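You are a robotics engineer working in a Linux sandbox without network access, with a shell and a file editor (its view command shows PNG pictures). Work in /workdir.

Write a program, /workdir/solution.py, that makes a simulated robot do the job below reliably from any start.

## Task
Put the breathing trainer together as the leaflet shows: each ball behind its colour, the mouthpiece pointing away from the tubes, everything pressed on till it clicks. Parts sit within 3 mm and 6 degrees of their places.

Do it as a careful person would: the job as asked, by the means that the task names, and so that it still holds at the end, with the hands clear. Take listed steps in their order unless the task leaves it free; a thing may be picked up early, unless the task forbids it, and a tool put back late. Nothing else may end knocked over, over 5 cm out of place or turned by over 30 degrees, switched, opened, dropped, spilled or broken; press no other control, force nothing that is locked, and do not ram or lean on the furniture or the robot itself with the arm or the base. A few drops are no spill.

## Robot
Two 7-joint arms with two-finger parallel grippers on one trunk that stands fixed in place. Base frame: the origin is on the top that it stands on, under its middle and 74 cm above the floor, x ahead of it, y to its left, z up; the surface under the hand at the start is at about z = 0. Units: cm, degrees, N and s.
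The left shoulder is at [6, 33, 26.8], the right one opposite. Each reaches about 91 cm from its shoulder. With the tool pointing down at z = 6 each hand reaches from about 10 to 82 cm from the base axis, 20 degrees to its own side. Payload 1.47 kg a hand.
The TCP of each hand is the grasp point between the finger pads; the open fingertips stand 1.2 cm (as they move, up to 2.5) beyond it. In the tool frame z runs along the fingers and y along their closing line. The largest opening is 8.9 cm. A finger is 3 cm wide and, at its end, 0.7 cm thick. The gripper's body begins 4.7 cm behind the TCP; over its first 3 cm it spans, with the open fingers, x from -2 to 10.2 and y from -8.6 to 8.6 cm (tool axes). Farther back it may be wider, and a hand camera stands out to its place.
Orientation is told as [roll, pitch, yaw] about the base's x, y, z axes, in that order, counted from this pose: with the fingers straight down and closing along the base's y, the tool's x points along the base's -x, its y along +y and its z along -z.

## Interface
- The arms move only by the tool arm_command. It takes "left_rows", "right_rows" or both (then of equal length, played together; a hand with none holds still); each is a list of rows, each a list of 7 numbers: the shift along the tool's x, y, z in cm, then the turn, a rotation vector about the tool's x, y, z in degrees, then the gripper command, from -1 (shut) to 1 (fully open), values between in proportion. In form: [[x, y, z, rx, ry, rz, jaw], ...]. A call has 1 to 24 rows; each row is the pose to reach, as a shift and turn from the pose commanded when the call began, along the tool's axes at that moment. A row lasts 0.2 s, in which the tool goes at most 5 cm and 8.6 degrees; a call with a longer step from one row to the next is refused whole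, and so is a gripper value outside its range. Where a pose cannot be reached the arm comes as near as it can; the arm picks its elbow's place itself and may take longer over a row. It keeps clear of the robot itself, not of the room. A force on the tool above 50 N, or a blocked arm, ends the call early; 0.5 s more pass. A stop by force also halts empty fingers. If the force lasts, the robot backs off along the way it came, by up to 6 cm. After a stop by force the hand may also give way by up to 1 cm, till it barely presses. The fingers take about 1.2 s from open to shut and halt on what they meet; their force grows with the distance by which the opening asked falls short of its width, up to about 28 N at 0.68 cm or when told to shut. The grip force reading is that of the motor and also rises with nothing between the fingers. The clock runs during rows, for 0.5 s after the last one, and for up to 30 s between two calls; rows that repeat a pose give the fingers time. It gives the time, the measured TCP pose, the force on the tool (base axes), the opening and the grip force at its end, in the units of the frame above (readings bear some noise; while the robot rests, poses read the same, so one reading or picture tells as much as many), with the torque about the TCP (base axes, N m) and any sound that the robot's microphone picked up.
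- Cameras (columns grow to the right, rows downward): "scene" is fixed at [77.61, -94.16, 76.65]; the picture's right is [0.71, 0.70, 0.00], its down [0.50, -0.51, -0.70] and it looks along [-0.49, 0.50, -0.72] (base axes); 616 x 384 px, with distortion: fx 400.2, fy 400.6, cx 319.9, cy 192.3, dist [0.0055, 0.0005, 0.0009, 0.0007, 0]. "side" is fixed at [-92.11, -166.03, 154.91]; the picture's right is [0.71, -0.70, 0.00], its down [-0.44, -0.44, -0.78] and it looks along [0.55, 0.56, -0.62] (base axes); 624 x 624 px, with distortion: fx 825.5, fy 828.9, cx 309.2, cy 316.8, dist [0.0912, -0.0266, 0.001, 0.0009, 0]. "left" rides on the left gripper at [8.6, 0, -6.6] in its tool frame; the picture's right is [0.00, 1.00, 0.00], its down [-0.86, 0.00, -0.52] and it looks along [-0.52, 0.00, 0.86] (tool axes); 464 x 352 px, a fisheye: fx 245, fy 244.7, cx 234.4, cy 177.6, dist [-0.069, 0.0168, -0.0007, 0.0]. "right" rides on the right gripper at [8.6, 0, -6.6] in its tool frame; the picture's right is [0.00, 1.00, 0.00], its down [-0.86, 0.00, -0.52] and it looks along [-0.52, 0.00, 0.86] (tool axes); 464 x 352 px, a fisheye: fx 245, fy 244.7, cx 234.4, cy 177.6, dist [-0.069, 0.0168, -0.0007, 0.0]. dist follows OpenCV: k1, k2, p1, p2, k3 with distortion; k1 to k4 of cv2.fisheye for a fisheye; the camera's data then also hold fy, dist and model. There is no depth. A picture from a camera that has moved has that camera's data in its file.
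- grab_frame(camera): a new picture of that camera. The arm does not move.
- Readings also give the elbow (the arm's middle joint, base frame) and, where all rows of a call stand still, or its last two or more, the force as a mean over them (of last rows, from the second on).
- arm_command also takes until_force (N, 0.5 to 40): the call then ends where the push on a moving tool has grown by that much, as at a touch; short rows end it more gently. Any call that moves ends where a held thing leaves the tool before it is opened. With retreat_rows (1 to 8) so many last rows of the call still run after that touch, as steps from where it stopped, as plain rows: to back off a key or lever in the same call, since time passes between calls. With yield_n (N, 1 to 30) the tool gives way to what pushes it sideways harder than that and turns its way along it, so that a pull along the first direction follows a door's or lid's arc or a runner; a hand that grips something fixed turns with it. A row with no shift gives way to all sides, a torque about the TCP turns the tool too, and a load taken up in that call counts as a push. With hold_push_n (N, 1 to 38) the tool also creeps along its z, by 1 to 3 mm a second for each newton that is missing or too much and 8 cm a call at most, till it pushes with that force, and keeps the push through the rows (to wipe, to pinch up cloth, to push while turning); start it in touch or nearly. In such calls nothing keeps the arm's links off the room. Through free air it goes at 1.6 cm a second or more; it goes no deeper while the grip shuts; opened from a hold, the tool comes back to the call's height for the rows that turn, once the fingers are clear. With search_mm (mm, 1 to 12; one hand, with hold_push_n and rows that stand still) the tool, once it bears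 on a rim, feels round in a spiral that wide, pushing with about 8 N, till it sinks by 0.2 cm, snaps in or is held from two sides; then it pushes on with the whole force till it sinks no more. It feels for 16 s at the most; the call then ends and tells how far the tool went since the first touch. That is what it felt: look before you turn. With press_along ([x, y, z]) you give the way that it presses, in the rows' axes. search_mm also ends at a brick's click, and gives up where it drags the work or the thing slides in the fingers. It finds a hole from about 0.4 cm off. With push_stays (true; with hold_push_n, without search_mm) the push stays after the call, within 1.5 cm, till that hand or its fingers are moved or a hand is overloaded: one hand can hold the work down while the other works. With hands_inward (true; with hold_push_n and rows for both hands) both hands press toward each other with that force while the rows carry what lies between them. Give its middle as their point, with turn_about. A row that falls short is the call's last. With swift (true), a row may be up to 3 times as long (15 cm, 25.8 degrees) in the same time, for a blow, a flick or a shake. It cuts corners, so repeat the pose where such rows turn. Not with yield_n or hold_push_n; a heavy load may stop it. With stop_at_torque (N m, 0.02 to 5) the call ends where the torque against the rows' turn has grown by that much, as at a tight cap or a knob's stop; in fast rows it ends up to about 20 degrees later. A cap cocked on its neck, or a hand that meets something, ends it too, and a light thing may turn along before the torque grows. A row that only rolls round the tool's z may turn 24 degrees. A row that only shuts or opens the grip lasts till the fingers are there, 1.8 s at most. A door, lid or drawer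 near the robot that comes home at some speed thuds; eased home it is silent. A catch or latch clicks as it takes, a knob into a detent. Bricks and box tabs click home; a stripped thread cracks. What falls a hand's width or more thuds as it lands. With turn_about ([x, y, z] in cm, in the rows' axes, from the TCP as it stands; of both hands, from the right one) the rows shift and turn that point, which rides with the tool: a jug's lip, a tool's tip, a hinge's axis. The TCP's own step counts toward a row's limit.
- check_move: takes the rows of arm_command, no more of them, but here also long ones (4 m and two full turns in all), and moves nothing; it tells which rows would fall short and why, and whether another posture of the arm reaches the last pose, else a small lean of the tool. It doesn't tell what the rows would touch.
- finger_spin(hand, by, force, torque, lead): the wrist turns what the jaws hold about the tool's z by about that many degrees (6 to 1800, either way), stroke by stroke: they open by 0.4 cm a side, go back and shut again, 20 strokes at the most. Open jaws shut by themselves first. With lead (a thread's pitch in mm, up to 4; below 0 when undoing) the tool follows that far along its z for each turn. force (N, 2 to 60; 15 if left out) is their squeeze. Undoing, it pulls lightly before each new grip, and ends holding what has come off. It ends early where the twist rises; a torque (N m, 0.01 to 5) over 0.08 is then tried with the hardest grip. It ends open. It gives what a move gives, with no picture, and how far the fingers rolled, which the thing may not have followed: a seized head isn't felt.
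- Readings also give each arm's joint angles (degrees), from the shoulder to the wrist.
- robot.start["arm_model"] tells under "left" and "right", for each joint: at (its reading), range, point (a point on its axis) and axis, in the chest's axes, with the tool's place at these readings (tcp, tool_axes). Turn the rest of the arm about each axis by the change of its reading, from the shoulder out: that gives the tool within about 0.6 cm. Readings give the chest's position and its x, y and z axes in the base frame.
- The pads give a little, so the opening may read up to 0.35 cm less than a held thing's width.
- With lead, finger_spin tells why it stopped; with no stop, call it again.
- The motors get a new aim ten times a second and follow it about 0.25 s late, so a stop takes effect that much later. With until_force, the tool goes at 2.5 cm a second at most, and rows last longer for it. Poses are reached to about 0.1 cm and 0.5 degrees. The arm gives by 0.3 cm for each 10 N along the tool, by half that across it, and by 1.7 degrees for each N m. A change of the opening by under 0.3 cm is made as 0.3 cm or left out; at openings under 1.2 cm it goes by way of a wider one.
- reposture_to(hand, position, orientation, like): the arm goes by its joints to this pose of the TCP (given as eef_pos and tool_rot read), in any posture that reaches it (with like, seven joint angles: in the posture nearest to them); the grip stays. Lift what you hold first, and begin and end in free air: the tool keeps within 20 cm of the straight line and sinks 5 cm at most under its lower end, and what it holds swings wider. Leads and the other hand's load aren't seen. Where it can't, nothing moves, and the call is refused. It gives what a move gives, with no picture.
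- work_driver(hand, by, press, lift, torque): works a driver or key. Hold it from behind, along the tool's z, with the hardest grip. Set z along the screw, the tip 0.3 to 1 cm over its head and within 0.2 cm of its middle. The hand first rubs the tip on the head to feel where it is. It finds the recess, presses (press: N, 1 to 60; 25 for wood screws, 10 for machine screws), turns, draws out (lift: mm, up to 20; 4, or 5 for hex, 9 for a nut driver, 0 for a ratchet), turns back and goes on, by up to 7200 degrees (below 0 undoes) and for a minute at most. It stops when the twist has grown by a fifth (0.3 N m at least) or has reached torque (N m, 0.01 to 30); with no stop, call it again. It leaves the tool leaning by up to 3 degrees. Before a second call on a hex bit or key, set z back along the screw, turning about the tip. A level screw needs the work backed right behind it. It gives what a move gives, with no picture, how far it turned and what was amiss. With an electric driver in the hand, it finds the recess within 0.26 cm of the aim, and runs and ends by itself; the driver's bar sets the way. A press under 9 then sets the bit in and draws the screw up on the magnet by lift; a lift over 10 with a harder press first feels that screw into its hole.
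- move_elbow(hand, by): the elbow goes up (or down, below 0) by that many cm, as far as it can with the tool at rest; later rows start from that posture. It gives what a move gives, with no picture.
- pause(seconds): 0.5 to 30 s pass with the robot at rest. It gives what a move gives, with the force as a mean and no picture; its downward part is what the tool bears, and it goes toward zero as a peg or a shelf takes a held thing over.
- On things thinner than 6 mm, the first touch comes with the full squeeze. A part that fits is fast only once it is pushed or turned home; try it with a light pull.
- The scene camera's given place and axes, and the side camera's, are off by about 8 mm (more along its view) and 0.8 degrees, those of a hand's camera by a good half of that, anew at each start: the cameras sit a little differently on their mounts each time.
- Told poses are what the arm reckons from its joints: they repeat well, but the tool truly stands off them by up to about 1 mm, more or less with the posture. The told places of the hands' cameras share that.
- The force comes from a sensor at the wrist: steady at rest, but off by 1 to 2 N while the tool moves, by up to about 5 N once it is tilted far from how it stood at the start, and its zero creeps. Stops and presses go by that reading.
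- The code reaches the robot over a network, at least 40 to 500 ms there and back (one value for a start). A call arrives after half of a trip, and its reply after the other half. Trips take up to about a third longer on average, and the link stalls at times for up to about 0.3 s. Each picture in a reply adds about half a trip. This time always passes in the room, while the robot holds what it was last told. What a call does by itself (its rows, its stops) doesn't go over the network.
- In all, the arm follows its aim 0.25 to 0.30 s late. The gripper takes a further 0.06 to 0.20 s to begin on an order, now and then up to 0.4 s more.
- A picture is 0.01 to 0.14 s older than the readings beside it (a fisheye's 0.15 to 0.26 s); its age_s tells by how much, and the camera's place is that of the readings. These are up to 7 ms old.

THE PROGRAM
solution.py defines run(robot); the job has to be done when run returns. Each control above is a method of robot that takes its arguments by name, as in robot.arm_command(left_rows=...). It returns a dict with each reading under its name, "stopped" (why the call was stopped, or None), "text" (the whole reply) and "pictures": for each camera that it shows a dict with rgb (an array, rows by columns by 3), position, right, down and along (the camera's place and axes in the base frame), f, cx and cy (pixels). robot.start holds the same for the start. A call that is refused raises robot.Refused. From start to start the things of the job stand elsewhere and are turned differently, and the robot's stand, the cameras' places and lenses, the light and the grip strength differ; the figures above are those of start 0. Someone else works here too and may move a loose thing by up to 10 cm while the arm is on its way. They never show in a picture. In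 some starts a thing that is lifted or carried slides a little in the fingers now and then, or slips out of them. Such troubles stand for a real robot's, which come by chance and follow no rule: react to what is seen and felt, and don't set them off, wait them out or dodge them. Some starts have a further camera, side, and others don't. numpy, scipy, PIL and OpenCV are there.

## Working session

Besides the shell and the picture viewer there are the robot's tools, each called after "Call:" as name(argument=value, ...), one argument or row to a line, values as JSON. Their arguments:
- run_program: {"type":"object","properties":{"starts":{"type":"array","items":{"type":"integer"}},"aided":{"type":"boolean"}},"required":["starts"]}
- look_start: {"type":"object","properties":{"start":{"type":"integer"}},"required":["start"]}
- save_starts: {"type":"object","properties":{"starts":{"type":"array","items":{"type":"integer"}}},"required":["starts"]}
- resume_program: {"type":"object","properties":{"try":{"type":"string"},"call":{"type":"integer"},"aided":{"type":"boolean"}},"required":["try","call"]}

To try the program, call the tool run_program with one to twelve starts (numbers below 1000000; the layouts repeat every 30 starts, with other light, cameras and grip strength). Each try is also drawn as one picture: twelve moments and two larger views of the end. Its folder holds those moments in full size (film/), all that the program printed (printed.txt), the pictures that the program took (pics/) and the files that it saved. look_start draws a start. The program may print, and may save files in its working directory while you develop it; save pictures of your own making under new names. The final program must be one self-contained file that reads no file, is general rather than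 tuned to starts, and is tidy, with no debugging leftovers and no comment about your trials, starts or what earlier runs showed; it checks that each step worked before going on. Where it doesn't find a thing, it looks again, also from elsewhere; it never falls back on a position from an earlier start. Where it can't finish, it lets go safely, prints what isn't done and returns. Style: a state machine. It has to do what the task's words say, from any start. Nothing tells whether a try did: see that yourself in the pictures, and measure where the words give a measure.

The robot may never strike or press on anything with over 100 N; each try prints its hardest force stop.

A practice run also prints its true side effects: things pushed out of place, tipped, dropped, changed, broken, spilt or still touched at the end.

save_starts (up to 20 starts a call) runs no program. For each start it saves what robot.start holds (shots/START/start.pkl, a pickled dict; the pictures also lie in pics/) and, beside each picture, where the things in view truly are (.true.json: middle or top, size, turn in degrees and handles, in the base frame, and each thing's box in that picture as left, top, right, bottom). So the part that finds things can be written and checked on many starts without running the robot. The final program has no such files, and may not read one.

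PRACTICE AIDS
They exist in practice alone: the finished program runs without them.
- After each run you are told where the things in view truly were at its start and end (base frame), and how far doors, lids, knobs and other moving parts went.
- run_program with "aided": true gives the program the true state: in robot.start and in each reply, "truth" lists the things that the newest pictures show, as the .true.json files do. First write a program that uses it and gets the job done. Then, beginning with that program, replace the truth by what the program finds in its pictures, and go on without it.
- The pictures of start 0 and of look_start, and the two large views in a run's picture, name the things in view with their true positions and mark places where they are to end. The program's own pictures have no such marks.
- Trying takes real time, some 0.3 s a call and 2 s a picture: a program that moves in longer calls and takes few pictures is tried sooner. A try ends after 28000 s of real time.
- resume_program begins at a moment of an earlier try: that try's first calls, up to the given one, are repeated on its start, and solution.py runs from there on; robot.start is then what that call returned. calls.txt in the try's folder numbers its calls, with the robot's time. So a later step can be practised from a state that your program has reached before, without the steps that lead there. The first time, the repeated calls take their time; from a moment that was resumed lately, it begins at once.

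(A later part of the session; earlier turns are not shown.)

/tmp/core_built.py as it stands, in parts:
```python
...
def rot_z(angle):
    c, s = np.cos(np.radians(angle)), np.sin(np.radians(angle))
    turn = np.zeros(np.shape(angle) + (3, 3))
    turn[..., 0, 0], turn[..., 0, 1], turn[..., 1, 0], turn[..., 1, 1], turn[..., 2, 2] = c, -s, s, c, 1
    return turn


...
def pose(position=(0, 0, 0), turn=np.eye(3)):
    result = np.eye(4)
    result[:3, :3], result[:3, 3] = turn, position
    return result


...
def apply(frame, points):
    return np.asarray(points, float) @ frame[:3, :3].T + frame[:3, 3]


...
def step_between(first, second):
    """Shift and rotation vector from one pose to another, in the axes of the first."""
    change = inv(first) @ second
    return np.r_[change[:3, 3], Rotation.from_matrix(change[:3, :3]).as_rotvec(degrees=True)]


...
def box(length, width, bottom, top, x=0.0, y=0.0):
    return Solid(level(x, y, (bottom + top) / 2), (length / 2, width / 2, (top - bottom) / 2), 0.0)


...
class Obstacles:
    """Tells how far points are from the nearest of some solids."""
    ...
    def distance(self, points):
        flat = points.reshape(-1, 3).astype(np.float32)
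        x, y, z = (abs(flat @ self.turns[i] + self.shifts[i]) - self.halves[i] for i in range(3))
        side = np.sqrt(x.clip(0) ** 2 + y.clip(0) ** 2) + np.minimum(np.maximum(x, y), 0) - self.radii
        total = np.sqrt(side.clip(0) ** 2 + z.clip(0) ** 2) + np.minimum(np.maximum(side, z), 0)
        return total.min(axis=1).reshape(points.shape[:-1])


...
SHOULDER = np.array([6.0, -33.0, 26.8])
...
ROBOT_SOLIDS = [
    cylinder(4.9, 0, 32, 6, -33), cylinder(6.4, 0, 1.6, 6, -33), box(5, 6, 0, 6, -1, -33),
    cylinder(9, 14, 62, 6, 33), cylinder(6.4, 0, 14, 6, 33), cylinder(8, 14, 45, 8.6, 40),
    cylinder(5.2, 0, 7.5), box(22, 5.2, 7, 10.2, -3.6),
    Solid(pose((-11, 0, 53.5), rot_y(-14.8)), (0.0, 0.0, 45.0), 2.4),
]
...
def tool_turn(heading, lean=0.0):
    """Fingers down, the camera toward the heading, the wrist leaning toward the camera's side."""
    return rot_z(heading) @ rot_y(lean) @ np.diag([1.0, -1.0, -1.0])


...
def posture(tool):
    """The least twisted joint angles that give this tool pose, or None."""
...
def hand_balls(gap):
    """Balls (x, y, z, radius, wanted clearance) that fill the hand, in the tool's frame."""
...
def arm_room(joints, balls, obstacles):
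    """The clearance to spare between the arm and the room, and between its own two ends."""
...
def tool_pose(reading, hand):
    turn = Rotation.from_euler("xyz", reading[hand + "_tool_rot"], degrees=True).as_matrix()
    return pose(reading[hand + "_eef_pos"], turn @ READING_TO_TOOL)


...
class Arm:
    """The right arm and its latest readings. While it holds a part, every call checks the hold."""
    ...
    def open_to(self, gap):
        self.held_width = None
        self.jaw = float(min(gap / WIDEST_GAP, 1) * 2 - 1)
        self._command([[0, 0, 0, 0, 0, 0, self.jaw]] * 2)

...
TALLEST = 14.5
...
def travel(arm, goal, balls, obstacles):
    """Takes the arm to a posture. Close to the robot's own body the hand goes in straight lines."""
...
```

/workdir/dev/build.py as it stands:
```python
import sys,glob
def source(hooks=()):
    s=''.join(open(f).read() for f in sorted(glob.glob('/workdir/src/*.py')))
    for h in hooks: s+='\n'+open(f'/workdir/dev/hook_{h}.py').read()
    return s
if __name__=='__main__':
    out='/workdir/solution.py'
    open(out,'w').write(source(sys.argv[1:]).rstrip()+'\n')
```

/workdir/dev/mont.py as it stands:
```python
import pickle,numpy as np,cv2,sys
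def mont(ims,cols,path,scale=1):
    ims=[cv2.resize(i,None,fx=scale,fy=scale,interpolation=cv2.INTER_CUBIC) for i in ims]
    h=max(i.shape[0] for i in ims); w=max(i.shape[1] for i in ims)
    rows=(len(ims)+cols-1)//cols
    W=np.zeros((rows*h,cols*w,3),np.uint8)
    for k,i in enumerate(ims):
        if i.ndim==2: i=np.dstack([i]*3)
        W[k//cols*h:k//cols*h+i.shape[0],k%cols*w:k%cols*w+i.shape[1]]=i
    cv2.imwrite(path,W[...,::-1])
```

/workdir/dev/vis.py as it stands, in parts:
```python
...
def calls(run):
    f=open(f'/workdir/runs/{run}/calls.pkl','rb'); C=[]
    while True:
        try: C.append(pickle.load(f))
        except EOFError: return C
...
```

```bash
cd /workdir; ls runs/028_start125 runs/028_start154 | head -40; sed -n 303,314p runs/028_start125/calls.txt | cut -c1-400; cat dev/vis.py dev/core.py; cat dev/hook_log.py
```

```text
runs/028_start125:
calls.pkl
calls.txt
film
film.png
log.txt
pics
printed.txt
solution.py

runs/028_start154:
calls.pkl
calls.txt
film
film.png
log.txt
pics
printed.txt
solution.py
303 475.3 s arm_command
304 476.8 s reposture_to
305 477.9 s arm_command
306 479.1 s pause
307 479.2 s grab_frame
308 480.6 s arm_command
309 481.5 s arm_command
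310 482.4 s arm_command
311 483.3 s arm_command
312 484.2 s arm_command
313 487.4 s arm_command
314 488.5 s arm_command
from core import *
import pickle,glob
from mont import mont
def load(run,calib=True):
    L=pickle.load(open(f'/workdir/runs/{run}/log.pkl','rb'))
    for e in L:
        if 'tool' not in e: e['tool']=pose(e['p'],e['R'])
    lens=Lens.__new__(Lens); lens.mount=CAMERA.copy(); lens.offset=np.eye(4)
    V=[View(e['pic'],lens,e['gap']) for e in L]
    for v,e in zip(V,L): v.tag=e['tag']; v.truth=e['truth']; v.gap=e['gap']
    px=np.vstack([v.picture['rgb'][v.usable>0][::20] for v in V])+1.
    c=px/px.mean(1,keepdims=True); lens.cast=np.median(c,0)
    for k in range(3): lens.cast=np.median(c[norm(c-lens.cast,axis=1)<.06],0)
    return V,lens
def true(v,name): return [t for t in v.truth if t['name']==name]
def draw(v,items,scale=3,crop=None,blockers=()):
    im=(v.picture['rgb']/v.lens.cast).clip(0,255).astype(np.uint8); im=cv2.resize(im,None,fx=scale,fy=scale,interpolation=cv2.INTER_CUBIC); P=[]
    for shape,F in items:
        for piece in shape:
            if not piece.channel: continue
            pts,px,n=edge_samples(piece,shape,F,v,list(blockers))
            if not len(px): continue
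            o=edge_offsets(v,piece,px,n,3); P.append(px)
            for u,d in zip(px,o): cv2.circle(im,tuple(((u+.5)*scale-.5).round().astype(int)),1,(0,255,0) if abs(d)<1 else (255,0,255) if d==d else (255,0,0),-1)
    if crop and P:
        P=np.vstack(P); c=((P.min(0)+P.max(0))/2*scale).astype(int); x=np.clip(c[0]-crop//2,0,im.shape[1]-crop); y=np.clip(c[1]-crop//2,0,im.shape[0]-crop); im=im[y:y+crop,x:x+crop]
    return im
def yaw(F): return bearing(F[:3,0])
FLAT=(1,1,0,0,0,10)
from scipy.spatial import cKDTree
def outline(piece,F,v):
    a,b,o=piece.edges(apply(inv(F),v.camera[:3,3]))
    if not len(a): return None
    n=np.maximum(2,(norm(b-a,axis=1)/.15).astype(int)); i=np.repeat(np.arange(len(a)),n); t=np.concatenate([(np.arange(k)+.5)/k for k in n])
    P=a[i]+(b-a)[i]*t[:,None]; h,ah,ou=v.pixels(apply(F,[P,P+.01*unit((b-a)[i]),P+.01*o[i]]))
    N=unit((ah-h)[:,::-1]*(1,-1)); N*=np.where(((ou-h)*N).sum(1)<0,-1,1)[:,None]
    return h,N
def tune(fn,p,free,groups,iters=4,spans=(6,4,3,2),sig=.3,bias=False):
    if bias:
        f0=fn; free=list(free)+[len(p)]; p=list(p)+[0.]
        def fn(p):
            S=f0(p[:-1])
            for s in S: s.bias=p[-1]*isinstance(s,Body)
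            return S
    """groups: dicts with views,pose,freedom,calib,(pivot),(blockers)"""
    p=np.array(p,float); p0=p.copy()
    for it in range(iters):
        S=fn(p); M=[]; span=spans[min(it,len(spans)-1)]
        for g in groups:
            m=[]
            for v in g['views']:
                for k,piece in enumerate(S):
                    if not piece.channel: continue
                    pts,px,n=edge_samples(piece,S,g['pose'],v,g.get('blockers',[]))
                    if len(px):
                        o=edge_offsets(v,piece,px,n,span); ok=o==o
                        if ok.any(): m.append((v,k,(px+n*o[:,None])[ok]))
            M.append(m)
        def moved(g,d):
            pv=g.get('pivot',pose(g['pose'][:3,3])); return pv@small_move(d[:6])@inv(pv)@g['pose']
        def res(S,g,m,d):
            lens=g['views'][0].lens; o=lens.offset; lens.offset=o@small_move(d[6:]); F=moved(g,d); r=[]
            for v,k,u in m:
                h,N=outline(S[k],F,v); j=cKDTree(h).query(u)[1]; r.append(((h[j]-u)*N[j]).sum(1)+getattr(S[k],'bias',0))
            lens.offset=o; return np.concatenate(r)
        z=np.zeros(12); nf=len(free); H=np.zeros((nf+12*len(groups),)*2); b=np.zeros(len(H)); R=[]
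        SS=[fn(p+.02*np.eye(len(p))[k]*(20 if abs(p[k])>11.9 and k==5 else 1)) for k in free]; sc=np.array([(20 if abs(p[k])>11.9 and k==5 else 1) for k in free])
        for gi,(g,m) in enumerate(zip(groups,M)):
            r=res(S,g,m,z); R.append(r); sp=np.r_[g['freedom'],np.ones(6)*.4*g.get('calib',0)]
            J=[(res(s,g,m,z)-r)/.02 for s in SS]+[(res(S,g,m,.02*np.eye(12)[k])-r)/.02 if sp[k] else 0*r for k in range(12)]
            J=np.array(J).T; w=1/(1+(4*r/span)**2); ix=np.r_[np.arange(nf),nf+12*gi+np.arange(12)]
            H[np.ix_(ix,ix)]+=J.T*w@J; b[ix]+=J.T*w@r; H[ix[nf:],ix[nf:]]+=1/np.maximum(sp,1e-3)**2
        H[np.arange(nf),np.arange(nf)]+=1/sig**2
        d=-np.linalg.solve(H,b); p[free]+=d[:nf]*sc
        for gi,g in enumerate(groups):
            x=d[nf+12*gi:nf+12*gi+12]; g['pose']=moved(g,x); l=g['views'][0].lens; l.offset=l.offset@small_move(x[6:])
        R=np.concatenate(R)
        if it==iters-1: print(it,len(R),'med|r| %.3f'%np.median(abs(R)),p)
    return p
def calls(run):
    f=open(f'/workdir/runs/{run}/calls.pkl','rb'); C=[]
    while True:
        try: C.append(pickle.load(f))
        except EOFError: return C
def views_of(run):
    """{call number: view}"""
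    C=calls(run); lens=Lens(C[0]); txt=open(f'/workdir/runs/{run}/log.txt').read()
    m=re.search(r'lens \[(.*?)\] \[(.*?)\]',txt)
    if m: lens.offset=small_move(np.array(m[1].split(),float)); lens.cast=np.array(m[2].split(),float)
    V={}; gap=8.9
    for n,c in enumerate(C[1:],1):
        if isinstance(c[2],str): continue
        gap=c[2].get('right_finger_gap',gap)
        if c[0]=='grab_frame':
            v=V[n]=View(c[2]['pictures']['right'],lens,gap); v.truth=c[2].get('truth'); v.gap=gap; v.n=n; v.run=run
    return V
import sys; sys.path.insert(0,'/workdir/dev')
import build
open('/tmp/core_built.py','w').write(build.source())
exec(compile(build.source(),'/tmp/core_built.py','exec'))
np.set_printoptions(precision=2,suppress=True,linewidth=160)
import pickle, time, traceback, sys
class Recorder:
    def __init__(s, robot):
        s.r=robot; s.start=robot.start; s.Refused=robot.Refused; s.f=open('calls.pkl','wb'); s.n=0; s.last=robot.start; s.truth=robot.start.get('truth') or []
        pickle.dump(robot.start,s.f)
    def __getattr__(s,name):
        def call(**kw):
            s.n+=1
            try: r=getattr(s.r,name)(**kw)
            except s.Refused as e:
                pickle.dump((name,kw,str(e)),s.f); s.f.flush(); raise
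            pickle.dump((name,kw,{k:v for k,v in r.items() if k!='pictures' or name=='grab_frame'}),s.f); s.f.flush()
            s.last=r
            if 'pop' in ''.join(re.findall('heard:.*',r.get('text',''))): L('   !! POP | call',s.n)
            if name=='grab_frame': s.truth=r.get('truth') or []
            return r
        return call
LOG=open('log.txt','w')
def L(*a): print(*a,file=LOG,flush=True)
TN={'base':'trainer base','tray':'peg drainer','tube':'clear tube','cover':'trainer cover','filter':'air filter'}
TC={'base':(0,0,6.85),'tray':(0,0,1),'tube':(0,0,5.75),'cover':(0,0,.9),'filter':(0,0,1.92),'mouthpiece':(0,-1.05,1.55)}
def f2(v): return '['+' '.join('%.2f'%x for x in v)+']'
def terr(kind,F,axes=np.eye(3)):
    c=apply(F,TC.get(kind.name,(0,0,0))); T=[t for t in REC.truth if t['name']==TN.get(kind.name,kind.name)]
    if not T: return 'at '+f2(c)
    t=min(T,key=lambda t:norm(c-t['centre']))
    return 'err '+f2((c-t['centre'])@axes)+(' dyaw %.1f'%wrap(bearing(F[:3,0])-t['yaw']) if not kind.form and t['tilt']<20 else '')+(' tilt %.1f/%d'%(between(F[:3,2],UP),t['tilt']) if kind.form!='ball' and kind.name!='base' else '')
def wrapf(owner,name,after):
    f=getattr(owner,name) if not isinstance(owner,dict) else owner[name]
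    def g(*a,**k):
        r=f(*a,**k); after(r,*a,**k); return r
    if isinstance(owner,dict): owner[name]=g
    else: setattr(owner,name,g)
LASTFIT=[]
wrapf(globals(),'fit_shape',lambda r,*a,**k:LASTFIT.append(r))
def scores(n): 
    s=' '.join('%.2f/%d'%(f.score,f.seen) for f in LASTFIT[-n:]); LASTFIT.clear(); return s
wrapf(Scene,'track',lambda r,s,t,v:L('   track',t.kind.name,r,scores(3),terr(t.kind,t.pose)))
wrapf(Scene,'spot',lambda r,s,k,v,a:L('   spot',k.name,len(v),'views',f2(sorted([f.score for f in LASTFIT],reverse=True)[:5]),scores(1)and'',[terr(k,t.pose) for t in r[:4]]))
def seatlog(r,s,st,v):
    seat=s.of_kind(BASE)[0].pose@st.seat
    if st.kind.form=='ball':
        P=apply(seat,np.vstack([circle(0.3,0.3),circle(0.6,0.3)]))
        return L('   inseat',st.name,r,f2([np.median(read(w.channel('paint'),w.pixels(P))) for w in v]),terr(st.kind,seat))
    F=LASTFIT[-1].pose; L('   inseat',st.name,r,scores(1),f2(step_between(seat,F)),terr(st.kind,F))
wrapf(Scene,'shows_in_seat',seatlog)
wrapf(Scene,'study',lambda r,s,t,v:L('   study',t.kind.name,r,len(v),'views',f2(sorted([f.score for f in LASTFIT],reverse=True)[:5]),scores(1)and'',terr(t.kind,t.pose)))
wrapf(Scene,'map_table',lambda r,s,v:L('   leaflet',[f2(apply(o.frame,(-6,0,-15.5))) for o in s.stands],[t['centre'] for t in REC.truth if t['name']=='leaflet']))
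def dmove(h,a,b):
    return f2(np.r_[apply(b,h.grip.point)-apply(a,h.grip.point),np.degrees(Rotation.from_matrix(b[:3,:3]@a[:3,:3].T).as_rotvec())])
_init=Hold.__init__; _upd=Hold.update
def hinit(h,route,frame,v,bl):
    _init(h,route,frame,v,bl); L('   hold0',scores(1),'%.2f'%h.first_match,'bias',dmove(h,h.pose,h.bias@h.pose),terr(h.kind,v.tool@h.pose,v.tool[:3,:3]))
def hupd(h,v,bl):
    LASTFIT.clear(); old=h.pose; m=h._match(v,bl); _upd(h,v,bl); n=len(LASTFIT)
    if not n: return L('   hold same',m and '%.2f'%m,terr(h.kind,v.tool@h.pose,v.tool[:3,:3]),'n',REC.n)
    f=LASTFIT[0]; LASTFIT.clear(); n=(n,round(float(m),2))
    L('   hold',n,'%.2f/%d'%(f.score,f.seen),'saw',dmove(h,old,inv(h.bias)@inv(v.tool)@f.pose),'' if old is h.pose else 'SLID '+dmove(h,old,h.pose),'gap',JOB.arm.gap,terr(h.kind,v.tool@h.pose,v.tool[:3,:3]),'n',REC.n)
Hold.__init__=hinit; Hold.update=hupd
wrapf(globals(),'plan_next',lambda r,*a:L('   plan',r and (r.thing.kind.name,r.to_seat,'lean %d>%d cost %.1f'%(between(r.route.pick.tool[:3,2],-UP),between(r.route.place.tool[:3,2],-UP),r.route.cost),f2(r.route.pick.part[:3,3]),f2(r.route.place.part[:3,3]))))
def short(a): return f2(apply(a.tool,JOB.hold.pose[:3,3])-apply(JOB.aim(),JOB.hold.pose[:3,3])) if JOB.hold else f2(a.tool[:3,3])
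wrapf(Arm,'sink',lambda r,a,*b:b[1]>2.6 and L('   sink',r,f2(b),'short',short(a),'F',REC.last['right_ft_force'],re.findall('heard:.*',REC.last['text']),'n',REC.n))
wrapf(Arm,'bear_down',lambda r,a,*b:L('   bear 0 short',short(a),'cop',f2(r),'F',REC.last['right_ft_force'],'snap'*a.clicked,'n',REC.n))
wrapf(Job,'follow',lambda r,j,t,v:sys._getframe(2).f_code.co_name=='square_up' and L('   off_seat',f2(step_between(j.base.pose@j.place,j.arm.tool@j.hold.pose))))
wrapf(Arm,'close_on',lambda r,a,w:L('   closed',a.gap,REC.last['right_finger_force'],REC.last['right_ft_force']))
wrapf(Job,'study_base',lambda r,j:L('   lens',f2(step_between(np.eye(4),j.lens.offset)),f2(j.lens.cast),terr(BASE,j.base.pose),[s.name for s in j.steps[3:6]]))
def logged(name):
    f=getattr(Job,name)
    def g(s):
        L(name.upper(),'call',REC.n,'t',REC.last.get('t'),'cpu %.0f'%time.process_time()); LASTFIT.clear()
        try: return f(s)
        except Exception as e:
            L('   !!',type(e).__name__,e,'| call',REC.n,'tool',f2(s.arm.tool[:3,3]),'gap',s.arm.gap,REC.last.get('stopped'),REC.last.get('right_ft_force'))
            if not isinstance(e,(Trouble,REC.Refused)): L(traceback.format_exc())
            raise
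    setattr(Job,name,g)
for st in State:
    if st is not State.DONE: logged(st.name.lower())
def run(robot):
    global REC,JOB
    REC=Recorder(robot); JOB=Job(REC); JOB.run()
```

```bash
cd /workdir/dev; cat > /tmp/a.py <<'E'
import sys; sys.path.insert(0,'/workdir/dev')
from vis import *
C=calls('028_start125')
for n in list(range(304,312))+[322,323]:
    c=C[n]
    r=c[2]
    if isinstance(r,str): print(n,c[0],r); continue
    T=tool_pose(r,'right') if 'right_eef_pos' in r else None
    print(n,c[0],'rows',len(c[1].get('right_rows',[])), np.round(c[1]['right_rows'][-1],2) if 'right_rows' in c[1] else '')
    if T is not None:
        b=hand_balls(round(r['right_finger_gap'],1)); P=apply(T,b[:,:3]); d=Obstacles(ROBOT_SOLIDS).distance(P)-b[:,3]; k=d.argmin()
        print('   ',T[:3,3],r['right_tool_rot'],r['right_joint angles'],'clear %.2f'%d[k],b[k],P[k], 'arm %.2f'%arm_room(np.array(r['right_joint angles']),b,Obstacles(ROBOT_SOLIDS)))
    print('   ',[l for l in r['text'].split('\n') if not re.match(r'(left|right|chest|t:)',l)])
E
python3 /tmp/a.py
```

```text
304 reposture_to rows 0 
    [ 13.97 -41.61  19.4 ] [-0.2, -40.2, -166.7] [-11.4, -42.6, 0.2, 160.4, -15.5, 99.4, -21.9] clear 2.87 [-1.5  -3.1   2.29  0.    0.12] [ 10.71 -39.19  18.63] arm 6.28
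    []
305 arm_command rows 1 [-0.16 -0.95  0.18 -0.12  0.2   0.09  0.06]
    [ 13.58 -40.66  19.38] [0.4, -39.7, -167.0] [-10.5, -44.9, 1.4, 161.4, -13.9, 100.4, -20.9] clear 1.90 [-1.5  -3.1   2.29  0.    0.12] [ 10.32 -38.25  18.56] arm 5.38
    []
306 pause rows 0 
    [ 13.53 -40.72  19.33] [0.3, -39.7, -167.0] [-10.6, -44.9, 1.3, 161.5, -14.1, 100.2, -21.0] clear 1.91 [-1.5  -3.1   2.29  0.    0.12] [ 10.27 -38.3   18.51] arm 5.46
    []
307 grab_frame rows 0 
    ['taken']
308 arm_command rows 7 [ 8.23  0.04  9.96  0.04 -0.3  -0.31  0.06]
    [ 13.55 -40.74  17.83] [0.3, -39.7, -167.0] [-10.6, -43.6, 1.1, 163.4, -14.1, 97.2, -20.2] clear 1.94 [-1.5  -3.1   2.29  0.    0.12] [ 10.29 -38.32  17.01] arm 5.89
    []
309 arm_command rows 6 [ 7.26  0.03  8.81  0.   -0.    0.    0.06]
    [ 13.56 -40.74  17.86] [0.3, -39.7, -167.0] [-10.6, -43.7, 1.1, 163.4, -14.1, 97.3, -20.3] clear 1.95 [-1.5  -3.1   2.29  0.    0.12] [ 10.3  -38.32  17.04] arm 5.86
    []
310 arm_command rows 6 [ 7.28  0.02  8.84  0.   -0.    0.    0.06]
    [ 13.55 -40.74  17.85] [0.3, -39.7, -167.0] [-10.6, -43.7, 1.1, 163.4, -14.1, 97.3, -20.3] clear 1.94 [-1.5  -3.1   2.29  0.    0.12] [ 10.29 -38.32  17.03] arm 5.86
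    []
311 arm_command rows 6 [ 7.28  0.03  8.83  0.   -0.    0.    0.06]
    [ 13.55 -40.74  17.85] [0.3, -39.7, -167.0] [-10.6, -43.7, 1.1, 163.4, -14.1, 97.3, -20.3] clear 1.94 [-1.5  -3.1   2.29  0.    0.12] [ 10.29 -38.32  17.03] arm 5.86
    []
322 arm_command rows 6 [ 5.82 -0.01  9.88 -0.   -0.    0.    0.39]
    [ 11.84 -40.71  17.68] [0.2, -30.7, 103.1] [-16.6, -68.9, -44.2, 163.1, -18.3, 101.9, 49.1] clear 1.61 [-1.5   3.8   2.04  0.    0.12] [  7.61 -39.31  16.7 ] arm 7.85
    []
323 arm_command rows 6 [ 5.84 -0.01  9.87 -0.    0.    0.    0.39]
    [ 11.84 -40.71  17.68] [0.2, -30.7, 103.1] [-16.6, -68.9, -44.2, 163.1, -18.3, 101.9, 49.1] clear 1.61 [-1.5   3.8   2.04  0.    0.12] [  7.61 -39.31  16.7 ] arm 7.85
    []
```

```bash
cd /workdir/dev; cat > /tmp/a.py <<'E'
import sys; sys.path.insert(0,'/workdir/dev')
from vis import *
import glob,os
C=calls('028_start125')
print([ (j['range']) for j in C[0]['arm_model']['right']['joints']] if 'joints' in C[0]['arm_model']['right'] else C[0]['arm_model']['right'])
Q=[]
for f in sorted(glob.glob('/workdir/runs/*/calls.pkl')):
    run=f.split('/')[-2]
    try: C=calls(run)
    except Exception as e: continue
    for n,c in enumerate(C[1:],1):
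        if isinstance(c[2],dict) and 'right_joint angles' in c[2] and c[0] in('arm_command','reposture_to'):
            Q.append((run,n,c[0],c[2]['right_joint angles'],c[2]['right_eef_pos'],c[2]['right_finger_gap'],c[2]['right_tool_rot']))
pickle.dump(Q,open('/tmp/Q.pkl','wb'))
Q.sort(key=lambda q:-q[3][3])
seen={}
for q in Q:
    if q[3][3]<158: break
    k=q[0]; seen[k]=seen.get(k,0)+1
    if seen[k]<=2: print(q)
E
python3 /tmp/a.py
```

```text
{'at': [75.81, -40.37, -42.3, 122.22, -25.84, 89.99, -139.05], 'range': [[-175.0, 175.0], [-116.0, 118.0], [-175.0, 175.0], [-3.0, 181.0], [-175.0, 175.0], [-95.0, 178.0], [-175.0, 175.0]], 'point': [[6.0, -33.0, 0.0], [6.0, -33.0, 0.0], [1.35, -51.4, 22.33], [5.5, -49.4, 24.84], [33.53, -29.42, 31.79], [33.53, -29.42, 31.79], [39.26, -24.43, 22.08]], 'axis': [[0.0, 0.0, 1.0], [-0.9695, 0.2451, 0.0], [-0.1587, -0.6279, 0.7619], [-0.5914, 0.6784, 0.4359], [0.7535, 0.6574, -0.0009], [-0.6574, 0.7535, 0.0001], [-0.0006, -0.0004, -1.0]], 'slides': [False, False, False, False, False, False, False], 'tcp': [39.25, -24.43, 7.1], 'tool_axes': [[-1.0, -0.0026, 0.0006], [-0.0026, 1.0, -0.0004], [-0.0006, -0.0004, -1.0]]}
('012_start31', 144, 'arm_command', [-10.3, -109.8, -54.1, 181.9, -62.5, 100.3, 42.3], [17.06, -48.53, 12.09], 2.72, [0.6, 12.0, 126.7])
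('012_start31', 143, 'arm_command', [-15.3, -97.4, -41.9, 181.1, -50.3, 88.7, 42.5], [17.2, -48.23, 13.43], 2.72, [0.9, 11.6, 122.7])
('018_start49', 342, 'arm_command', [-82.6, -25.6, 3.4, 178.9, -47.2, 26.5, -66.5], [6.61, -56.52, 4.39], 4.8, [0.4, -22.0, -150.3])
('018_start49', 340, 'arm_command', [-81.9, -26.6, 3.1, 178.5, -46.0, 28.0, -67.8], [6.45, -56.83, 4.9], 3.76, [0.2, -22.5, -150.2])
('024_start69', 263, 'arm_command', [6.8, -81.0, 0.3, 178.3, 0.1, 82.9, -79.4], [20.29, -31.3, 15.23], 4.01, [-0.1, -0.2, -93.7])
('024_start69', 142, 'arm_command', [29.6, -66.2, -2.0, 178.2, -10.6, 75.2, -48.0], [20.46, -29.14, 12.54], 2.75, [-0.2, -11.0, -99.7])
('013_start31', 181, 'arm_command', [-48.8, -63.2, -3.6, 177.1, -5.0, 74.4, -8.5], [14.51, -44.95, 12.35], 2.72, [0.1, -8.5, 140.0])
('013_start31', 182, 'arm_command', [-48.8, -63.2, -3.6, 177.1, -5.0, 74.4, -8.5], [14.51, -44.95, 12.34], 3.84, [0.1, -8.5, 140.0])
('024_start67', 301, 'arm_command', [45.2, -19.9, 4.2, 176.9, 3.8, 23.0, 132.8], [21.42, -15.77, 2.97], 4.55, [0.0, -0.1, 92.9])
('024_start67', 299, 'arm_command', [45.1, -19.8, 4.3, 176.8, 3.9, 23.2, 133.3], [21.4, -15.8, 2.94], 6.21, [0.1, 0.0, 92.3])
('025_start108', 289, 'arm_command', [-17.9, -19.7, 2.3, 176.8, 2.8, 22.9, 133.3], [28.19, -39.47, 2.94], 4.12, [0.2, -0.2, 28.3])
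('025_start108', 290, 'arm_command', [-18.5, -19.8, 3.0, 176.8, 2.1, 23.1, 134.1], [28.15, -39.58, 2.97], 4.12, [-0.1, 0.2, 28.3])
('018_start31', 67, 'arm_command', [-54.1, -61.2, -0.4, 176.7, -0.2, 73.6, 1.2], [14.56, -44.92, 12.19], 2.68, [0.1, -9.1, 124.6])
('018_start31', 68, 'arm_command', [-54.2, -60.8, -0.6, 176.5, -0.3, 73.9, 1.0], [14.48, -44.85, 12.18], 3.84, [-0.1, -9.6, 124.7])
('016_start34', 165, 'arm_command', [55.4, -25.1, 4.7, 176.3, 2.6, 39.6, -2.6], [15.61, -17.32, 3.58], 3.72, [0.2, -10.9, -120.1])
('016_start34', 166, 'arm_command', [55.5, -25.1, 4.6, 176.3, 2.6, 39.6, -2.6], [15.6, -17.33, 3.58], 2.09, [0.2, -10.9, -120.1])
('025_start102', 142, 'arm_command', [-7.1, -25.1, 1.3, 176.3, -0.7, 39.7, -5.2], [24.25, -35.24, 3.58], 3.83, [-0.1, -11.0, 179.9])
('027_start120', 161, 'arm_command', [6.3, -24.7, -0.6, 176.2, 1.2, 39.5, 4.5], [24.32, -30.84, 3.54], 3.84, [0.0, -11.0, -179.7])
('027_start120', 162, 'arm_command', [6.4, -24.8, -0.6, 176.2, 1.2, 39.5, 4.5], [24.32, -30.82, 3.55], 3.84, [0.0, -11.0, -179.7])
('027_start142', 326, 'arm_command', [-113.2, -27.4, 24.8, 176.1, 59.7, 61.6, 29.2], [17.58, -49.88, 6.16], 6.2, [-0.1, -40.0, 13.3])
('025_start102', 143, 'arm_command', [-6.9, -24.4, 1.8, 176.0, -1.0, 39.6, -4.8], [24.35, -35.17, 3.54], 3.83, [0.3, -11.3, -179.7])
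('013_start49', 48, 'arm_command', [-30.5, -52.7, 1.1, 175.8, -9.7, 62.5, 124.4], [20.02, -44.86, 11.46], 4.16, [-0.1, 10.9, 30.7])
('013_start49', 49, 'arm_command', [-30.5, -52.7, 1.2, 175.8, -9.7, 62.6, 124.6], [20.0, -44.86, 11.47], 2.6, [-0.1, 10.9, 30.5])
('016_start46', 172, 'arm_command', [11.9, -24.9, 1.9, 175.8, -0.3, 51.0, -1.6], [19.41, -30.18, 3.71], 3.85, [0.4, -21.9, -164.8])
('012_start46', 147, 'arm_command', [11.7, -25.1, 1.1, 175.7, -0.1, 51.1, -2.0], [19.49, -30.15, 3.76], 3.85, [-0.2, -21.8, -165.1])
('013_start46', 257, 'arm_command', [12.1, -24.6, 1.6, 175.6, 0.0, 51.1, -1.5], [19.46, -30.06, 3.7], 3.85, [0.1, -22.0, -165.1])
('016_start46', 173, 'arm_command', [11.6, -24.3, 1.5, 175.6, -0.1, 50.8, -1.9], [19.43, -30.18, 3.62], 3.85, [-0.1, -22.1, -165.1])
('016_start49', 48, 'arm_command', [-29.0, -52.5, -0.8, 175.6, -11.4, 62.9, -54.6], [19.99, -44.91, 11.51], 4.16, [-0.1, -11.0, -149.1])
('016_start49', 49, 'arm_command', [-29.1, -52.4, -0.7, 175.6, -11.3, 62.8, -54.2], [19.98, -44.91, 11.47], 4.16, [0.0, -11.0, -149.6])
('025_start106', 135, 'arm_command', [12.3, -24.5, 1.1, 175.6, -0.5, 50.8, -1.5], [19.51, -30.12, 3.66], 3.77, [0.2, -21.9, -164.9])
('027_start142', 329, 'arm_command', [-109.6, -14.5, 22.7, 175.6, 66.8, 50.8, 21.5], [17.62, -49.92, 2.93], 6.2, [-0.4, -40.5, 11.6])
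('028_start154', 261, 'arm_command', [39.5, -24.6, 1.5, 175.6, -1.1, 51.1, -3.0], [16.75, -24.38, 3.72], 3.67, [0.0, -22.1, -135.5])
('013_start34', 225, 'arm_command', [34.7, -24.1, -0.6, 175.5, 1.9, 50.3, 2.8], [17.26, -24.67, 3.61], 3.67, [-0.1, -21.7, -150.0])
('024_start92', 249, 'arm_command', [17.4, -17.2, 3.6, 175.5, 2.7, 21.8, 108.9], [28.37, -24.86, 2.71], 5.6, [0.0, 0.1, 89.4])
('024_start92', 250, 'arm_command', [17.8, -17.2, 2.6, 175.5, 3.2, 21.7, 107.3], [28.4, -24.97, 2.69], 5.6, [0.2, -0.4, 89.9])
('025_start106', 134, 'arm_command', [12.0, -24.3, 0.5, 175.5, -0.4, 51.0, -2.0], [19.42, -30.24, 3.68], 3.77, [-0.4, -22.2, -165.2])
('025_start107', 171, 'arm_command', [24.3, -24.3, 2.8, 175.5, -0.2, 50.7, -3.3], [18.52, -27.24, 3.62], 3.73, [0.0, -22.1, -150.0])
('028_start154', 260, 'arm_command', [39.6, -24.2, 1.6, 175.5, -1.2, 50.7, -3.2], [16.79, -24.36, 3.62], 3.67, [0.1, -22.1, -134.9])
('012_start46', 149, 'arm_command', [11.9, -24.6, 1.4, 175.4, -0.3, 51.2, -1.9], [19.54, -30.16, 3.78], 2.09, [0.0, -22.1, -164.7])
('013_start34', 224, 'arm_command', [34.9, -24.0, -0.5, 175.4, 1.8, 50.3, 2.6], [17.25, -24.67, 3.6], 3.67, [-0.1, -21.8, -149.5])
('025_start107', 172, 'arm_command', [24.2, -24.5, 2.6, 175.4, -0.3, 51.0, -3.4], [18.65, -27.27, 3.73], 3.73, [0.0, -22.0, -150.0])
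('024_start70', 136, 'arm_command', [25.2, -24.1, -0.3, 175.3, -2.8, 50.8, -2.9], [18.92, -27.73, 3.7], 3.77, [0.2, -22.0, -150.0])
('024_start70', 137, 'arm_command', [25.2, -24.2, -0.3, 175.3, -2.9, 50.8, -2.9], [18.93, -27.73, 3.71], 2.07, [0.2, -22.0, -150.0])
('024_start86', 177, 'arm_command', [-73.6, -23.2, 0.3, 175.3, 42.1, 57.5, 29.2], [20.81, -43.64, 5.96], 3.84, [-0.1, -39.7, 44.8])
('027_start121', 70, 'arm_command', [-52.9, -58.8, -3.0, 175.3, -2.1, 73.9, 3.2], [14.48, -45.07, 12.44], 3.85, [-0.2, -10.5, 123.4])
('027_start124', 206, 'arm_command', [39.3, -24.3, 1.0, 175.3, -1.8, 50.7, -2.9], [17.11, -24.39, 3.72], 3.72, [0.2, -21.8, -135.5])
('013_start46', 259, 'arm_command', [11.9, -24.2, 1.2, 175.2, 0.0, 51.2, -2.1], [19.57, -30.07, 3.77], 2.09, [-0.3, -22.2, -164.9])
('018_start32', 273, 'arm_command', [20.9, -16.9, -2.0, 175.2, -1.4, 21.6, -69.2], [28.61, -25.02, 2.7], 5.59, [0.0, 0.1, -90.5])
('018_start32', 274, 'arm_command', [20.9, -16.9, -2.0, 175.2, -1.4, 21.6, -69.2], [28.64, -25.02, 2.73], 5.59, [0.0, 0.1, -90.6])
('027_start121', 69, 'arm_command', [-52.8, -58.5, -3.0, 175.2, -1.9, 73.7, 3.3], [14.57, -45.11, 12.43], 2.73, [-0.2, -10.5, 123.4])
('026_start113', 124, 'arm_command', [-13.8, -48.8, -1.4, 175.1, -1.2, 53.6, -29.0], [26.53, -38.43, 11.33], 4.35, [0.0, 0.1, -165.0])
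('027_start115', 69, 'arm_command', [-59.4, -49.4, -3.9, 175.1, -3.9, 54.3, -85.5], [15.71, -51.73, 11.47], 4.16, [0.0, -0.2, -154.1])
('027_start115', 70, 'arm_command', [-59.4, -49.5, -3.9, 175.1, -3.9, 54.3, -85.5], [15.71, -51.74, 11.47], 2.59, [0.1, -0.2, -154.2])
('027_start124', 207, 'arm_command', [39.4, -23.8, 0.7, 175.1, -1.8, 50.8, -3.7], [17.11, -24.4, 3.7], 3.72, [-0.3, -22.1, -134.8])
('028_start173', 85, 'arm_command', [-14.3, -49.4, -0.3, 175.1, -0.6, 54.1, -59.4], [26.43, -38.39, 11.45], 4.44, [0.2, -0.1, -134.8])
('028_start173', 86, 'arm_command', [-14.3, -49.3, -0.3, 175.1, -0.6, 54.1, -59.4], [26.43, -38.39, 11.45], 2.76, [0.2, -0.1, -134.8])
('026_start112', 979, 'arm_command', [-45.8, -29.9, 1.0, 175.0, -13.2, 41.5, -47.9], [18.9, -49.53, 5.91], 6.21, [-0.1, -10.9, -166.6])
('026_start113', 49, 'arm_command', [-14.9, -48.9, 0.0, 175.0, 0.1, 53.8, -89.9], [26.5, -38.42, 11.39], 4.45, [0.0, 0.1, -105.0])
('028_start124', 224, 'arm_command', [36.8, -23.4, 4.0, 175.0, -0.3, 50.3, -4.4], [17.2, -24.4, 3.59], 3.72, [0.1, -22.1, -135.2])
('028_start124', 225, 'arm_command', [36.8, -23.6, 3.9, 175.0, -0.3, 50.4, -4.4], [17.23, -24.38, 3.64], 2.09, [0.1, -22.0, -135.2])
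('028_start143', 78, 'arm_command', [-16.6, -49.1, 2.4, 175.0, 2.0, 54.1, 118.7], [26.48, -38.43, 11.47], 4.38, [-0.1, 0.1, 45.1])
('028_start143', 79, 'arm_command', [-16.7, -49.1, 2.4, 175.0, 2.2, 54.1, 119.0], [26.48, -38.41, 11.47], 2.76, [0.0, 0.1, 44.6])
('018_start57', 67, 'arm_command', [-59.1, -53.1, -3.1, 174.9, -2.6, 58.5, -93.2], [15.75, -50.87, 12.35], 3.84, [-0.4, 0.3, -146.4])
('024_start66', 107, 'arm_command', [12.4, -48.6, 0.4, 174.9, 0.4, 53.8, -2.5], [26.73, -28.31, 11.43], 4.45, [0.0, -0.1, -165.1])
('025_start105', 123, 'arm_command', [43.2, -56.1, 4.6, 174.9, 12.7, 69.2, 43.4], [15.09, -18.59, 12.42], 2.79, [0.2, -11.0, 176.7])
('025_start105', 124, 'arm_command', [43.2, -56.1, 4.6, 174.9, 12.7, 69.2, 43.4], [15.09, -18.59, 12.42], 3.81, [0.3, -11.0, 176.7])
('027_start143', 84, 'arm_command', [-14.6, -48.8, -0.1, 174.9, -0.1, 53.9, -89.6], [26.56, -38.37, 11.45], 4.44, [0.0, 0.0, -105.0])
('027_start143', 85, 'arm_command', [-14.6, -48.9, -0.1, 174.9, -0.1, 54.0, -89.6], [26.56, -38.37, 11.46], 4.44, [0.0, 0.0, -105.0])
('024_start87', 134, 'arm_command', [-17.1, -22.8, 0.9, 174.8, 0.2, 38.7, -1.1], [24.49, -38.49, 3.57], 3.77, [0.1, -10.7, 164.7])
('018_start57', 66, 'arm_command', [-59.3, -53.0, -3.2, 174.7, -2.7, 58.7, -93.3], [15.67, -50.93, 12.45], 2.71, [-0.4, 0.3, -146.4])
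('024_start66', 108, 'arm_command', [12.5, -48.3, 0.4, 174.7, 0.4, 53.6, -2.4], [26.82, -28.28, 11.43], 4.45, [0.0, 0.0, -165.1])
('026_start111', 365, 'arm_command', [57.6, -22.6, 3.9, 174.7, 3.1, 38.7, -1.2], [15.38, -16.13, 3.56], 3.72, [-0.2, -10.8, -120.3])
('025_start110', 321, 'arm_command', [-71.1, -32.8, 1.5, 174.6, 1.0, 38.3, 122.6], [13.96, -54.97, 7.47], 2.48, [0.0, 0.2, -13.2])
('025_start110', 322, 'arm_command', [-71.1, -32.8, 1.5, 174.6, 1.0, 38.3, 122.6], [13.96, -54.97, 7.47], 3.52, [0.0, 0.2, -13.2])
('026_start111', 366, 'arm_command', [57.6, -22.4, 4.1, 174.6, 3.0, 38.7, -1.1], [15.37, -16.11, 3.54], 3.72, [0.0, -10.9, -120.1])
('026_start112', 214, 'arm_command', [77.4, -19.1, 4.1, 174.6, 3.1, 24.2, 3.8], [10.04, -8.9, 3.64], 3.76, [0.0, 0.4, -105.3])
('024_start87', 135, 'arm_command', [-17.1, -22.4, 0.6, 174.5, 0.0, 39.0, -1.8], [24.42, -38.58, 3.56], 3.77, [-0.1, -11.1, 165.2])
('025_start103', 164, 'arm_command', [38.7, -22.2, 0.4, 174.5, 2.7, 38.8, 7.0], [20.71, -20.58, 3.49], 3.72, [0.2, -11.2, -150.3])
('026_start114', 98, 'arm_command', [3.1, -56.0, -0.8, 174.5, -1.2, 71.4, -2.0], [21.69, -32.55, 12.42], 2.72, [0.1, -9.9, -174.8])
('025_start103', 166, 'arm_command', [38.9, -22.3, 0.2, 174.4, 2.9, 38.9, 6.4], [20.78, -20.46, 3.6], 2.09, [-0.1, -11.1, -149.8])
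('028_start125', 70, 'arm_command', [59.6, -55.9, 2.8, 174.4, 1.5, 72.2, -5.5], [13.44, -19.53, 12.39], 3.75, [0.0, -10.7, -114.1])
('028_start155', 68, 'arm_command', [60.6, -55.8, 1.5, 174.4, 0.6, 72.0, -4.9], [13.44, -19.5, 12.38], 2.81, [-0.1, -10.7, -113.9])
('028_start155', 69, 'arm_command', [60.6, -55.8, 1.6, 174.4, 0.6, 72.0, -4.9], [13.44, -19.5, 12.37], 3.75, [-0.1, -10.7, -113.9])
('024_start86', 180, 'arm_command', [-70.8, -12.6, -0.1, 174.3, 48.6, 50.2, 21.7], [20.83, -43.53, 2.99], 3.84, [0.1, -39.9, 44.9])
('027_start125', 82, 'arm_command', [60.8, -56.0, 1.4, 174.3, 0.3, 72.6, -5.3], [13.41, -19.69, 12.42], 2.75, [-0.1, -11.0, -113.3])
('027_start125', 83, 'arm_command', [60.8, -56.0, 1.4, 174.3, 0.3, 72.6, -5.3], [13.41, -19.69, 12.41], 3.75, [-0.1, -11.0, -113.3])
('016_start57', 66, 'arm_command', [-59.2, -50.8, -5.2, 174.2, -3.9, 56.6, -49.4], [15.64, -51.75, 12.3], 2.71, [-0.5, 0.6, 169.1])
('026_start114', 95, 'arm_command', [3.1, -56.2, -0.7, 174.2, -1.2, 72.2, -2.0], [21.58, -32.54, 12.63], 2.72, [0.1, -10.2, -174.8])
('028_start125', 69, 'arm_command', [59.6, -55.6, 2.8, 174.2, 1.5, 72.0, -5.5], [13.51, -19.44, 12.41], 2.81, [0.0, -10.7, -114.1])
('027_start119', 133, 'arm_command', [-48.6, -53.8, 2.0, 174.1, 10.1, 67.6, 42.8], [19.91, -43.58, 12.41], 2.72, [0.3, -10.8, 85.1])
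('027_start119', 134, 'arm_command', [-48.6, -53.8, 2.0, 174.1, 10.1, 67.6, 42.8], [19.91, -43.58, 12.41], 3.83, [0.3, -10.8, 85.1])
('016_start57', 64, 'arm_command', [-60.2, -53.5, -1.9, 173.9, -1.6, 60.2, -49.0], [15.63, -50.93, 13.04], 2.76, [-0.6, -0.3, 168.5])
('024_start68', 98, 'arm_command', [-30.3, -49.4, -0.1, 173.6, -0.2, 55.1, 37.9], [24.77, -44.0, 12.41], 2.76, [-0.4, 0.6, 111.8])
('027_start123', 159, 'arm_command', [-40.5, -67.1, 2.0, 173.5, 1.8, 73.6, -115.2], [19.84, -44.07, 16.15], 2.07, [0.0, -0.1, -105.0])
('027_start123', 162, 'arm_command', [-40.5, -67.1, 2.0, 173.5, 1.8, 73.6, -115.2], [19.82, -44.07, 16.13], 3.13, [-0.1, -0.1, -105.0])
('016_start31', 53, 'reposture_to', [40.3, -90.5, 0.6, 173.4, 0.6, 88.8, -1.0], [17.15, -23.28, 20.42], 8.88, [0.1, 8.3, -138.7])
('024_start68', 99, 'arm_command', [-30.1, -49.1, 0.1, 173.4, -0.1, 55.5, 38.1], [24.7, -43.89, 12.41], 3.77, [0.0, 0.3, 111.8])
('025_start101', 514, 'reposture_to', [40.5, -90.3, 0.6, 173.3, 0.7, 88.7, -0.8], [17.1, -23.23, 20.38], 4.07, [0.0, 8.2, -138.6])
('025_start101', 637, 'reposture_to', [40.3, -89.9, 0.6, 173.3, 0.7, 88.5, -0.8], [17.18, -23.23, 20.34], 4.07, [0.0, 8.1, -138.8])
('016_start31', 192, 'reposture_to', [40.3, -89.9, 0.4, 173.2, 0.6, 88.8, -0.9], [17.11, -23.29, 20.39], 8.88, [-0.1, 7.9, -138.7])
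('025_start104', 124, 'arm_command', [-33.3, -48.6, -2.6, 173.0, -2.2, 55.7, -107.5], [23.67, -45.53, 12.43], 3.77, [-0.1, 0.1, -106.2])
('025_start104', 123, 'arm_command', [-33.2, -48.3, -2.6, 172.8, -2.2, 55.6, -107.5], [23.76, -45.59, 12.46], 2.72, [-0.1, 0.1, -106.2])
('027_start118', 134, 'arm_command', [36.0, -19.8, 0.0, 172.2, 3.3, 49.4, 3.1], [18.22, -23.1, 3.68], 3.8, [-0.4, -21.8, -149.7])
('027_start118', 135, 'arm_command', [36.0, -19.9, 0.0, 172.1, 3.3, 49.5, 3.1], [18.25, -23.09, 3.72], 2.08, [-0.4, -21.8, -149.7])
('018_start37', 360, 'arm_command', [-14.0, -57.6, -0.8, 171.8, -0.8, 65.8, 15.8], [25.42, -38.13, 15.26], 4.0, [0.1, 0.0, 150.2])
('018_start37', 361, 'arm_command', [-14.0, -57.4, -0.7, 171.7, -0.8, 65.7, 15.8], [25.53, -38.14, 15.34], 5.04, [0.1, 0.1, 150.1])
('018_start56', 75, 'arm_command', [3.2, -40.7, 0.1, 171.2, 0.3, 49.5, -72.3], [29.51, -31.6, 11.42], 4.33, [-0.1, 0.1, -104.6])
('018_start56', 76, 'arm_command', [3.1, -40.7, 0.2, 171.2, 0.4, 49.6, -71.8], [29.48, -31.6, 11.4], 4.33, [-0.1, 0.1, -105.2])
('025_start109', 315, 'reposture_to', [-99.3, -64.8, -1.6, 167.9, -1.8, 68.9, 1.5], [1.74, -54.38, 20.4], 8.9, [0.1, 8.0, 79.0])
('025_start109', 120, 'reposture_to', [-99.6, -64.5, -1.6, 167.8, -1.6, 68.9, 1.5], [1.71, -54.37, 20.39], 8.9, [-0.1, 7.8, 78.6])
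('013_start32', 185, 'arm_command', [73.8, -35.8, 6.1, 167.3, 3.3, 45.9, 34.9], [11.35, -6.97, 12.34], 2.71, [-0.5, 2.7, -138.3])
('013_start57', 48, 'arm_command', [-4.8, -33.5, -0.8, 167.3, -0.7, 46.2, -80.0], [31.7, -35.49, 11.27], 4.44, [-0.1, 0.0, -105.0])
('013_start32', 184, 'arm_command', [74.1, -36.1, 5.5, 167.2, 3.3, 46.7, 34.6], [11.31, -7.1, 12.49], 2.71, [-0.7, 2.2, -138.2])
('013_start57', 49, 'arm_command', [-4.7, -33.5, -0.7, 167.2, -0.6, 46.4, -79.9], [31.77, -35.4, 11.39], 4.44, [-0.1, -0.1, -105.0])
```

```bash
cd /workdir/dev; cat build.py; cat hook_drop.py; cat > hook_probe.py <<'E'
def run(robot):
    arm=Arm(robot); out=open('out.txt','w')
    obst=Obstacles(ROBOT_SOLIDS+[box(300,300,-5,TALLEST)])
    arm.open_to(4.1)
    for az,head,lean in ((-54,-54,0),(-54,126,-30),(-54,-54,30),(0,0,0),(-90,-90,0)):
        d=rot_z(az)[:,0]
        T=pose(np.r_[SHOULDER[:2],19]+d*15,tool_turn(head,lean))
        q=posture(T)
        print('case',az,head,lean,q,file=out)
        if q is None: continue
        try: travel(arm,q,hand_balls(4.1),obst)
        except Trouble as e: print(e,file=out); continue
        for r in (13,12,11,10,9,8):
            rows=[[*map(float,step_between(arm.tool,pose(np.r_[SHOULDER[:2],z]+d*r,T[:3,:3]))),arm.jaw] for z in (19,17,15,13,11,9,7,5,3.5)]
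            rep=robot.check_move(right_rows=rows)
            print(r,{k:v for k,v in rep.items() if k!='pictures'},file=out)
E
cd ..; python3 dev/build.py probe
```

```text
import sys,glob
def source(hooks=()):
    s=''.join(open(f).read() for f in sorted(glob.glob('/workdir/src/*.py')))
    for h in hooks: s+='\n'+open(f'/workdir/dev/hook_{h}.py').read()
    return s
if __name__=='__main__':
    out='/workdir/solution.py'
    open(out,'w').write(source(sys.argv[1:]).rstrip()+'\n')
# practice only: lets each part go once on its first lift, to exercise the recovery
DROP=('tube','ball','cover','filter','mouthpiece')
_rise=Job.rise; DROPPED=set(); RNG=np.random.default_rng(int(time.time()*1000)%100000)
def rise_and_drop(s):
    if sys._getframe(1).f_code.co_name=='pick' and s.plan.thing.kind is not BASE and s.step.name not in DROPPED and s.step.kind.name.split()[-1] in DROP:
        DROPPED.add(s.step.name); h=RNG.uniform(6,16); L('   DROP',s.step.kind.name,'%.0f'%h,f2(s.plan.thing.centre))
        s.arm.glide(shifted(s.arm.tool,UP*h)); w=s.arm.held_width
        s.arm.open_to(w+0.9); s.arm.jaw=-1.0; s.arm.held_width=w; s.arm._command([[0,0,0,0,0,0,-1.0]]*2)
    _rise(s)
Job.rise=rise_and_drop
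_give=Job.give_up; _find=Job.find
def find_once(s):
    try: return _find(s)
    except Trouble: s.setbacks=99; raise
Job.find=find_once
def skip(s):
    if not s.steps or len(s.scene.seated)==len(s.steps) or not s.scene.of_kind(BASE): return _give(s)
    st=s.step; L('   LOST',st.name); _give(s)
    s.steps=[o for o in s.steps if o is not st and not (st.kind is TUBE and o.kind.form=='ball' and norm((o.seat-st.seat)[:2,3])<.1) and not (st.kind is FILTER and o.kind is MOUTHPIECE)]
    s.maybe_in_seat,s.setbacks,s.failed=False,0,[]
    return State.CHOOSE
Job.give_up=skip
```

Call:
resume_program(
  try="028_start125",
  call=5,
)

```text
start 125: the program ran to its end; ended at 37 s after 37 calls; force stops 0; side effects: none; picture: runs/029_start125/film.png
truly, at the start (base frame, cm): trainer base middle [16.9, -15.5, 6.9], turned 76.0 degrees; red ball middle [11.2, 2.4, 1.7], turned 175.0 degrees; yellow ball middle [12.2, 14.4, 1.7], turned 175.0 degrees; green ball middle [11.7, 8.4, 1.7], turned 175.0 degrees; clear tube middle [20.2, 13.7, 6.4], turned 175.0 degrees; clear tube middle [19.7, 7.7, 6.4], turned 175.0 degrees; clear tube middle [19.1, 1.7, 6.4], turned 175.0 degrees; trainer cover middle [38.4, -10.9, 0.9], turned 78.0 degrees; air filter middle [28.9, -28.1, 1.9], turned -111.0 degrees; mouthpiece middle [11.9, -41.1, 1.2], turned 112.0 degrees; leaflet middle [54.6, -15.5, 13.3], turned -91.0 degrees; blue lead middle [33.5, 24.7, 0.2]; peg drainer middle [15.7, 8.1, 1.0], turned -95.0 degrees; filter holder middle [22.0, -29.0, 0.5], turned -90.0 degrees; blue plug middle [18.7, 22.4, 0.6], turned -90.0 degrees; blue plug middle [18.7, 27.0, 0.6], turned -90.0 degrees
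truly, at the end (base frame, cm): trainer base middle [16.9, -15.5, 6.9], turned 76.0 degrees; red ball middle [11.2, 2.4, 1.7], turned 175.0 degrees; yellow ball middle [12.2, 14.4, 1.7], turned 175.0 degrees; green ball middle [11.7, 8.4, 1.7], turned 175.0 degrees; clear tube middle [20.2, 13.7, 6.4], turned 175.0 degrees; clear tube middle [19.7, 7.7, 6.4], turned 175.0 degrees; clear tube middle [19.1, 1.7, 6.4], turned 175.0 degrees; trainer cover middle [38.4, -10.9, 0.9], turned 78.0 degrees; air filter middle [28.9, -28.1, 1.9], turned -111.0 degrees; mouthpiece middle [11.9, -41.1, 1.2], turned 112.0 degrees; filter holder middle [22.0, -29.0, 0.5], turned -90.0 degrees
```

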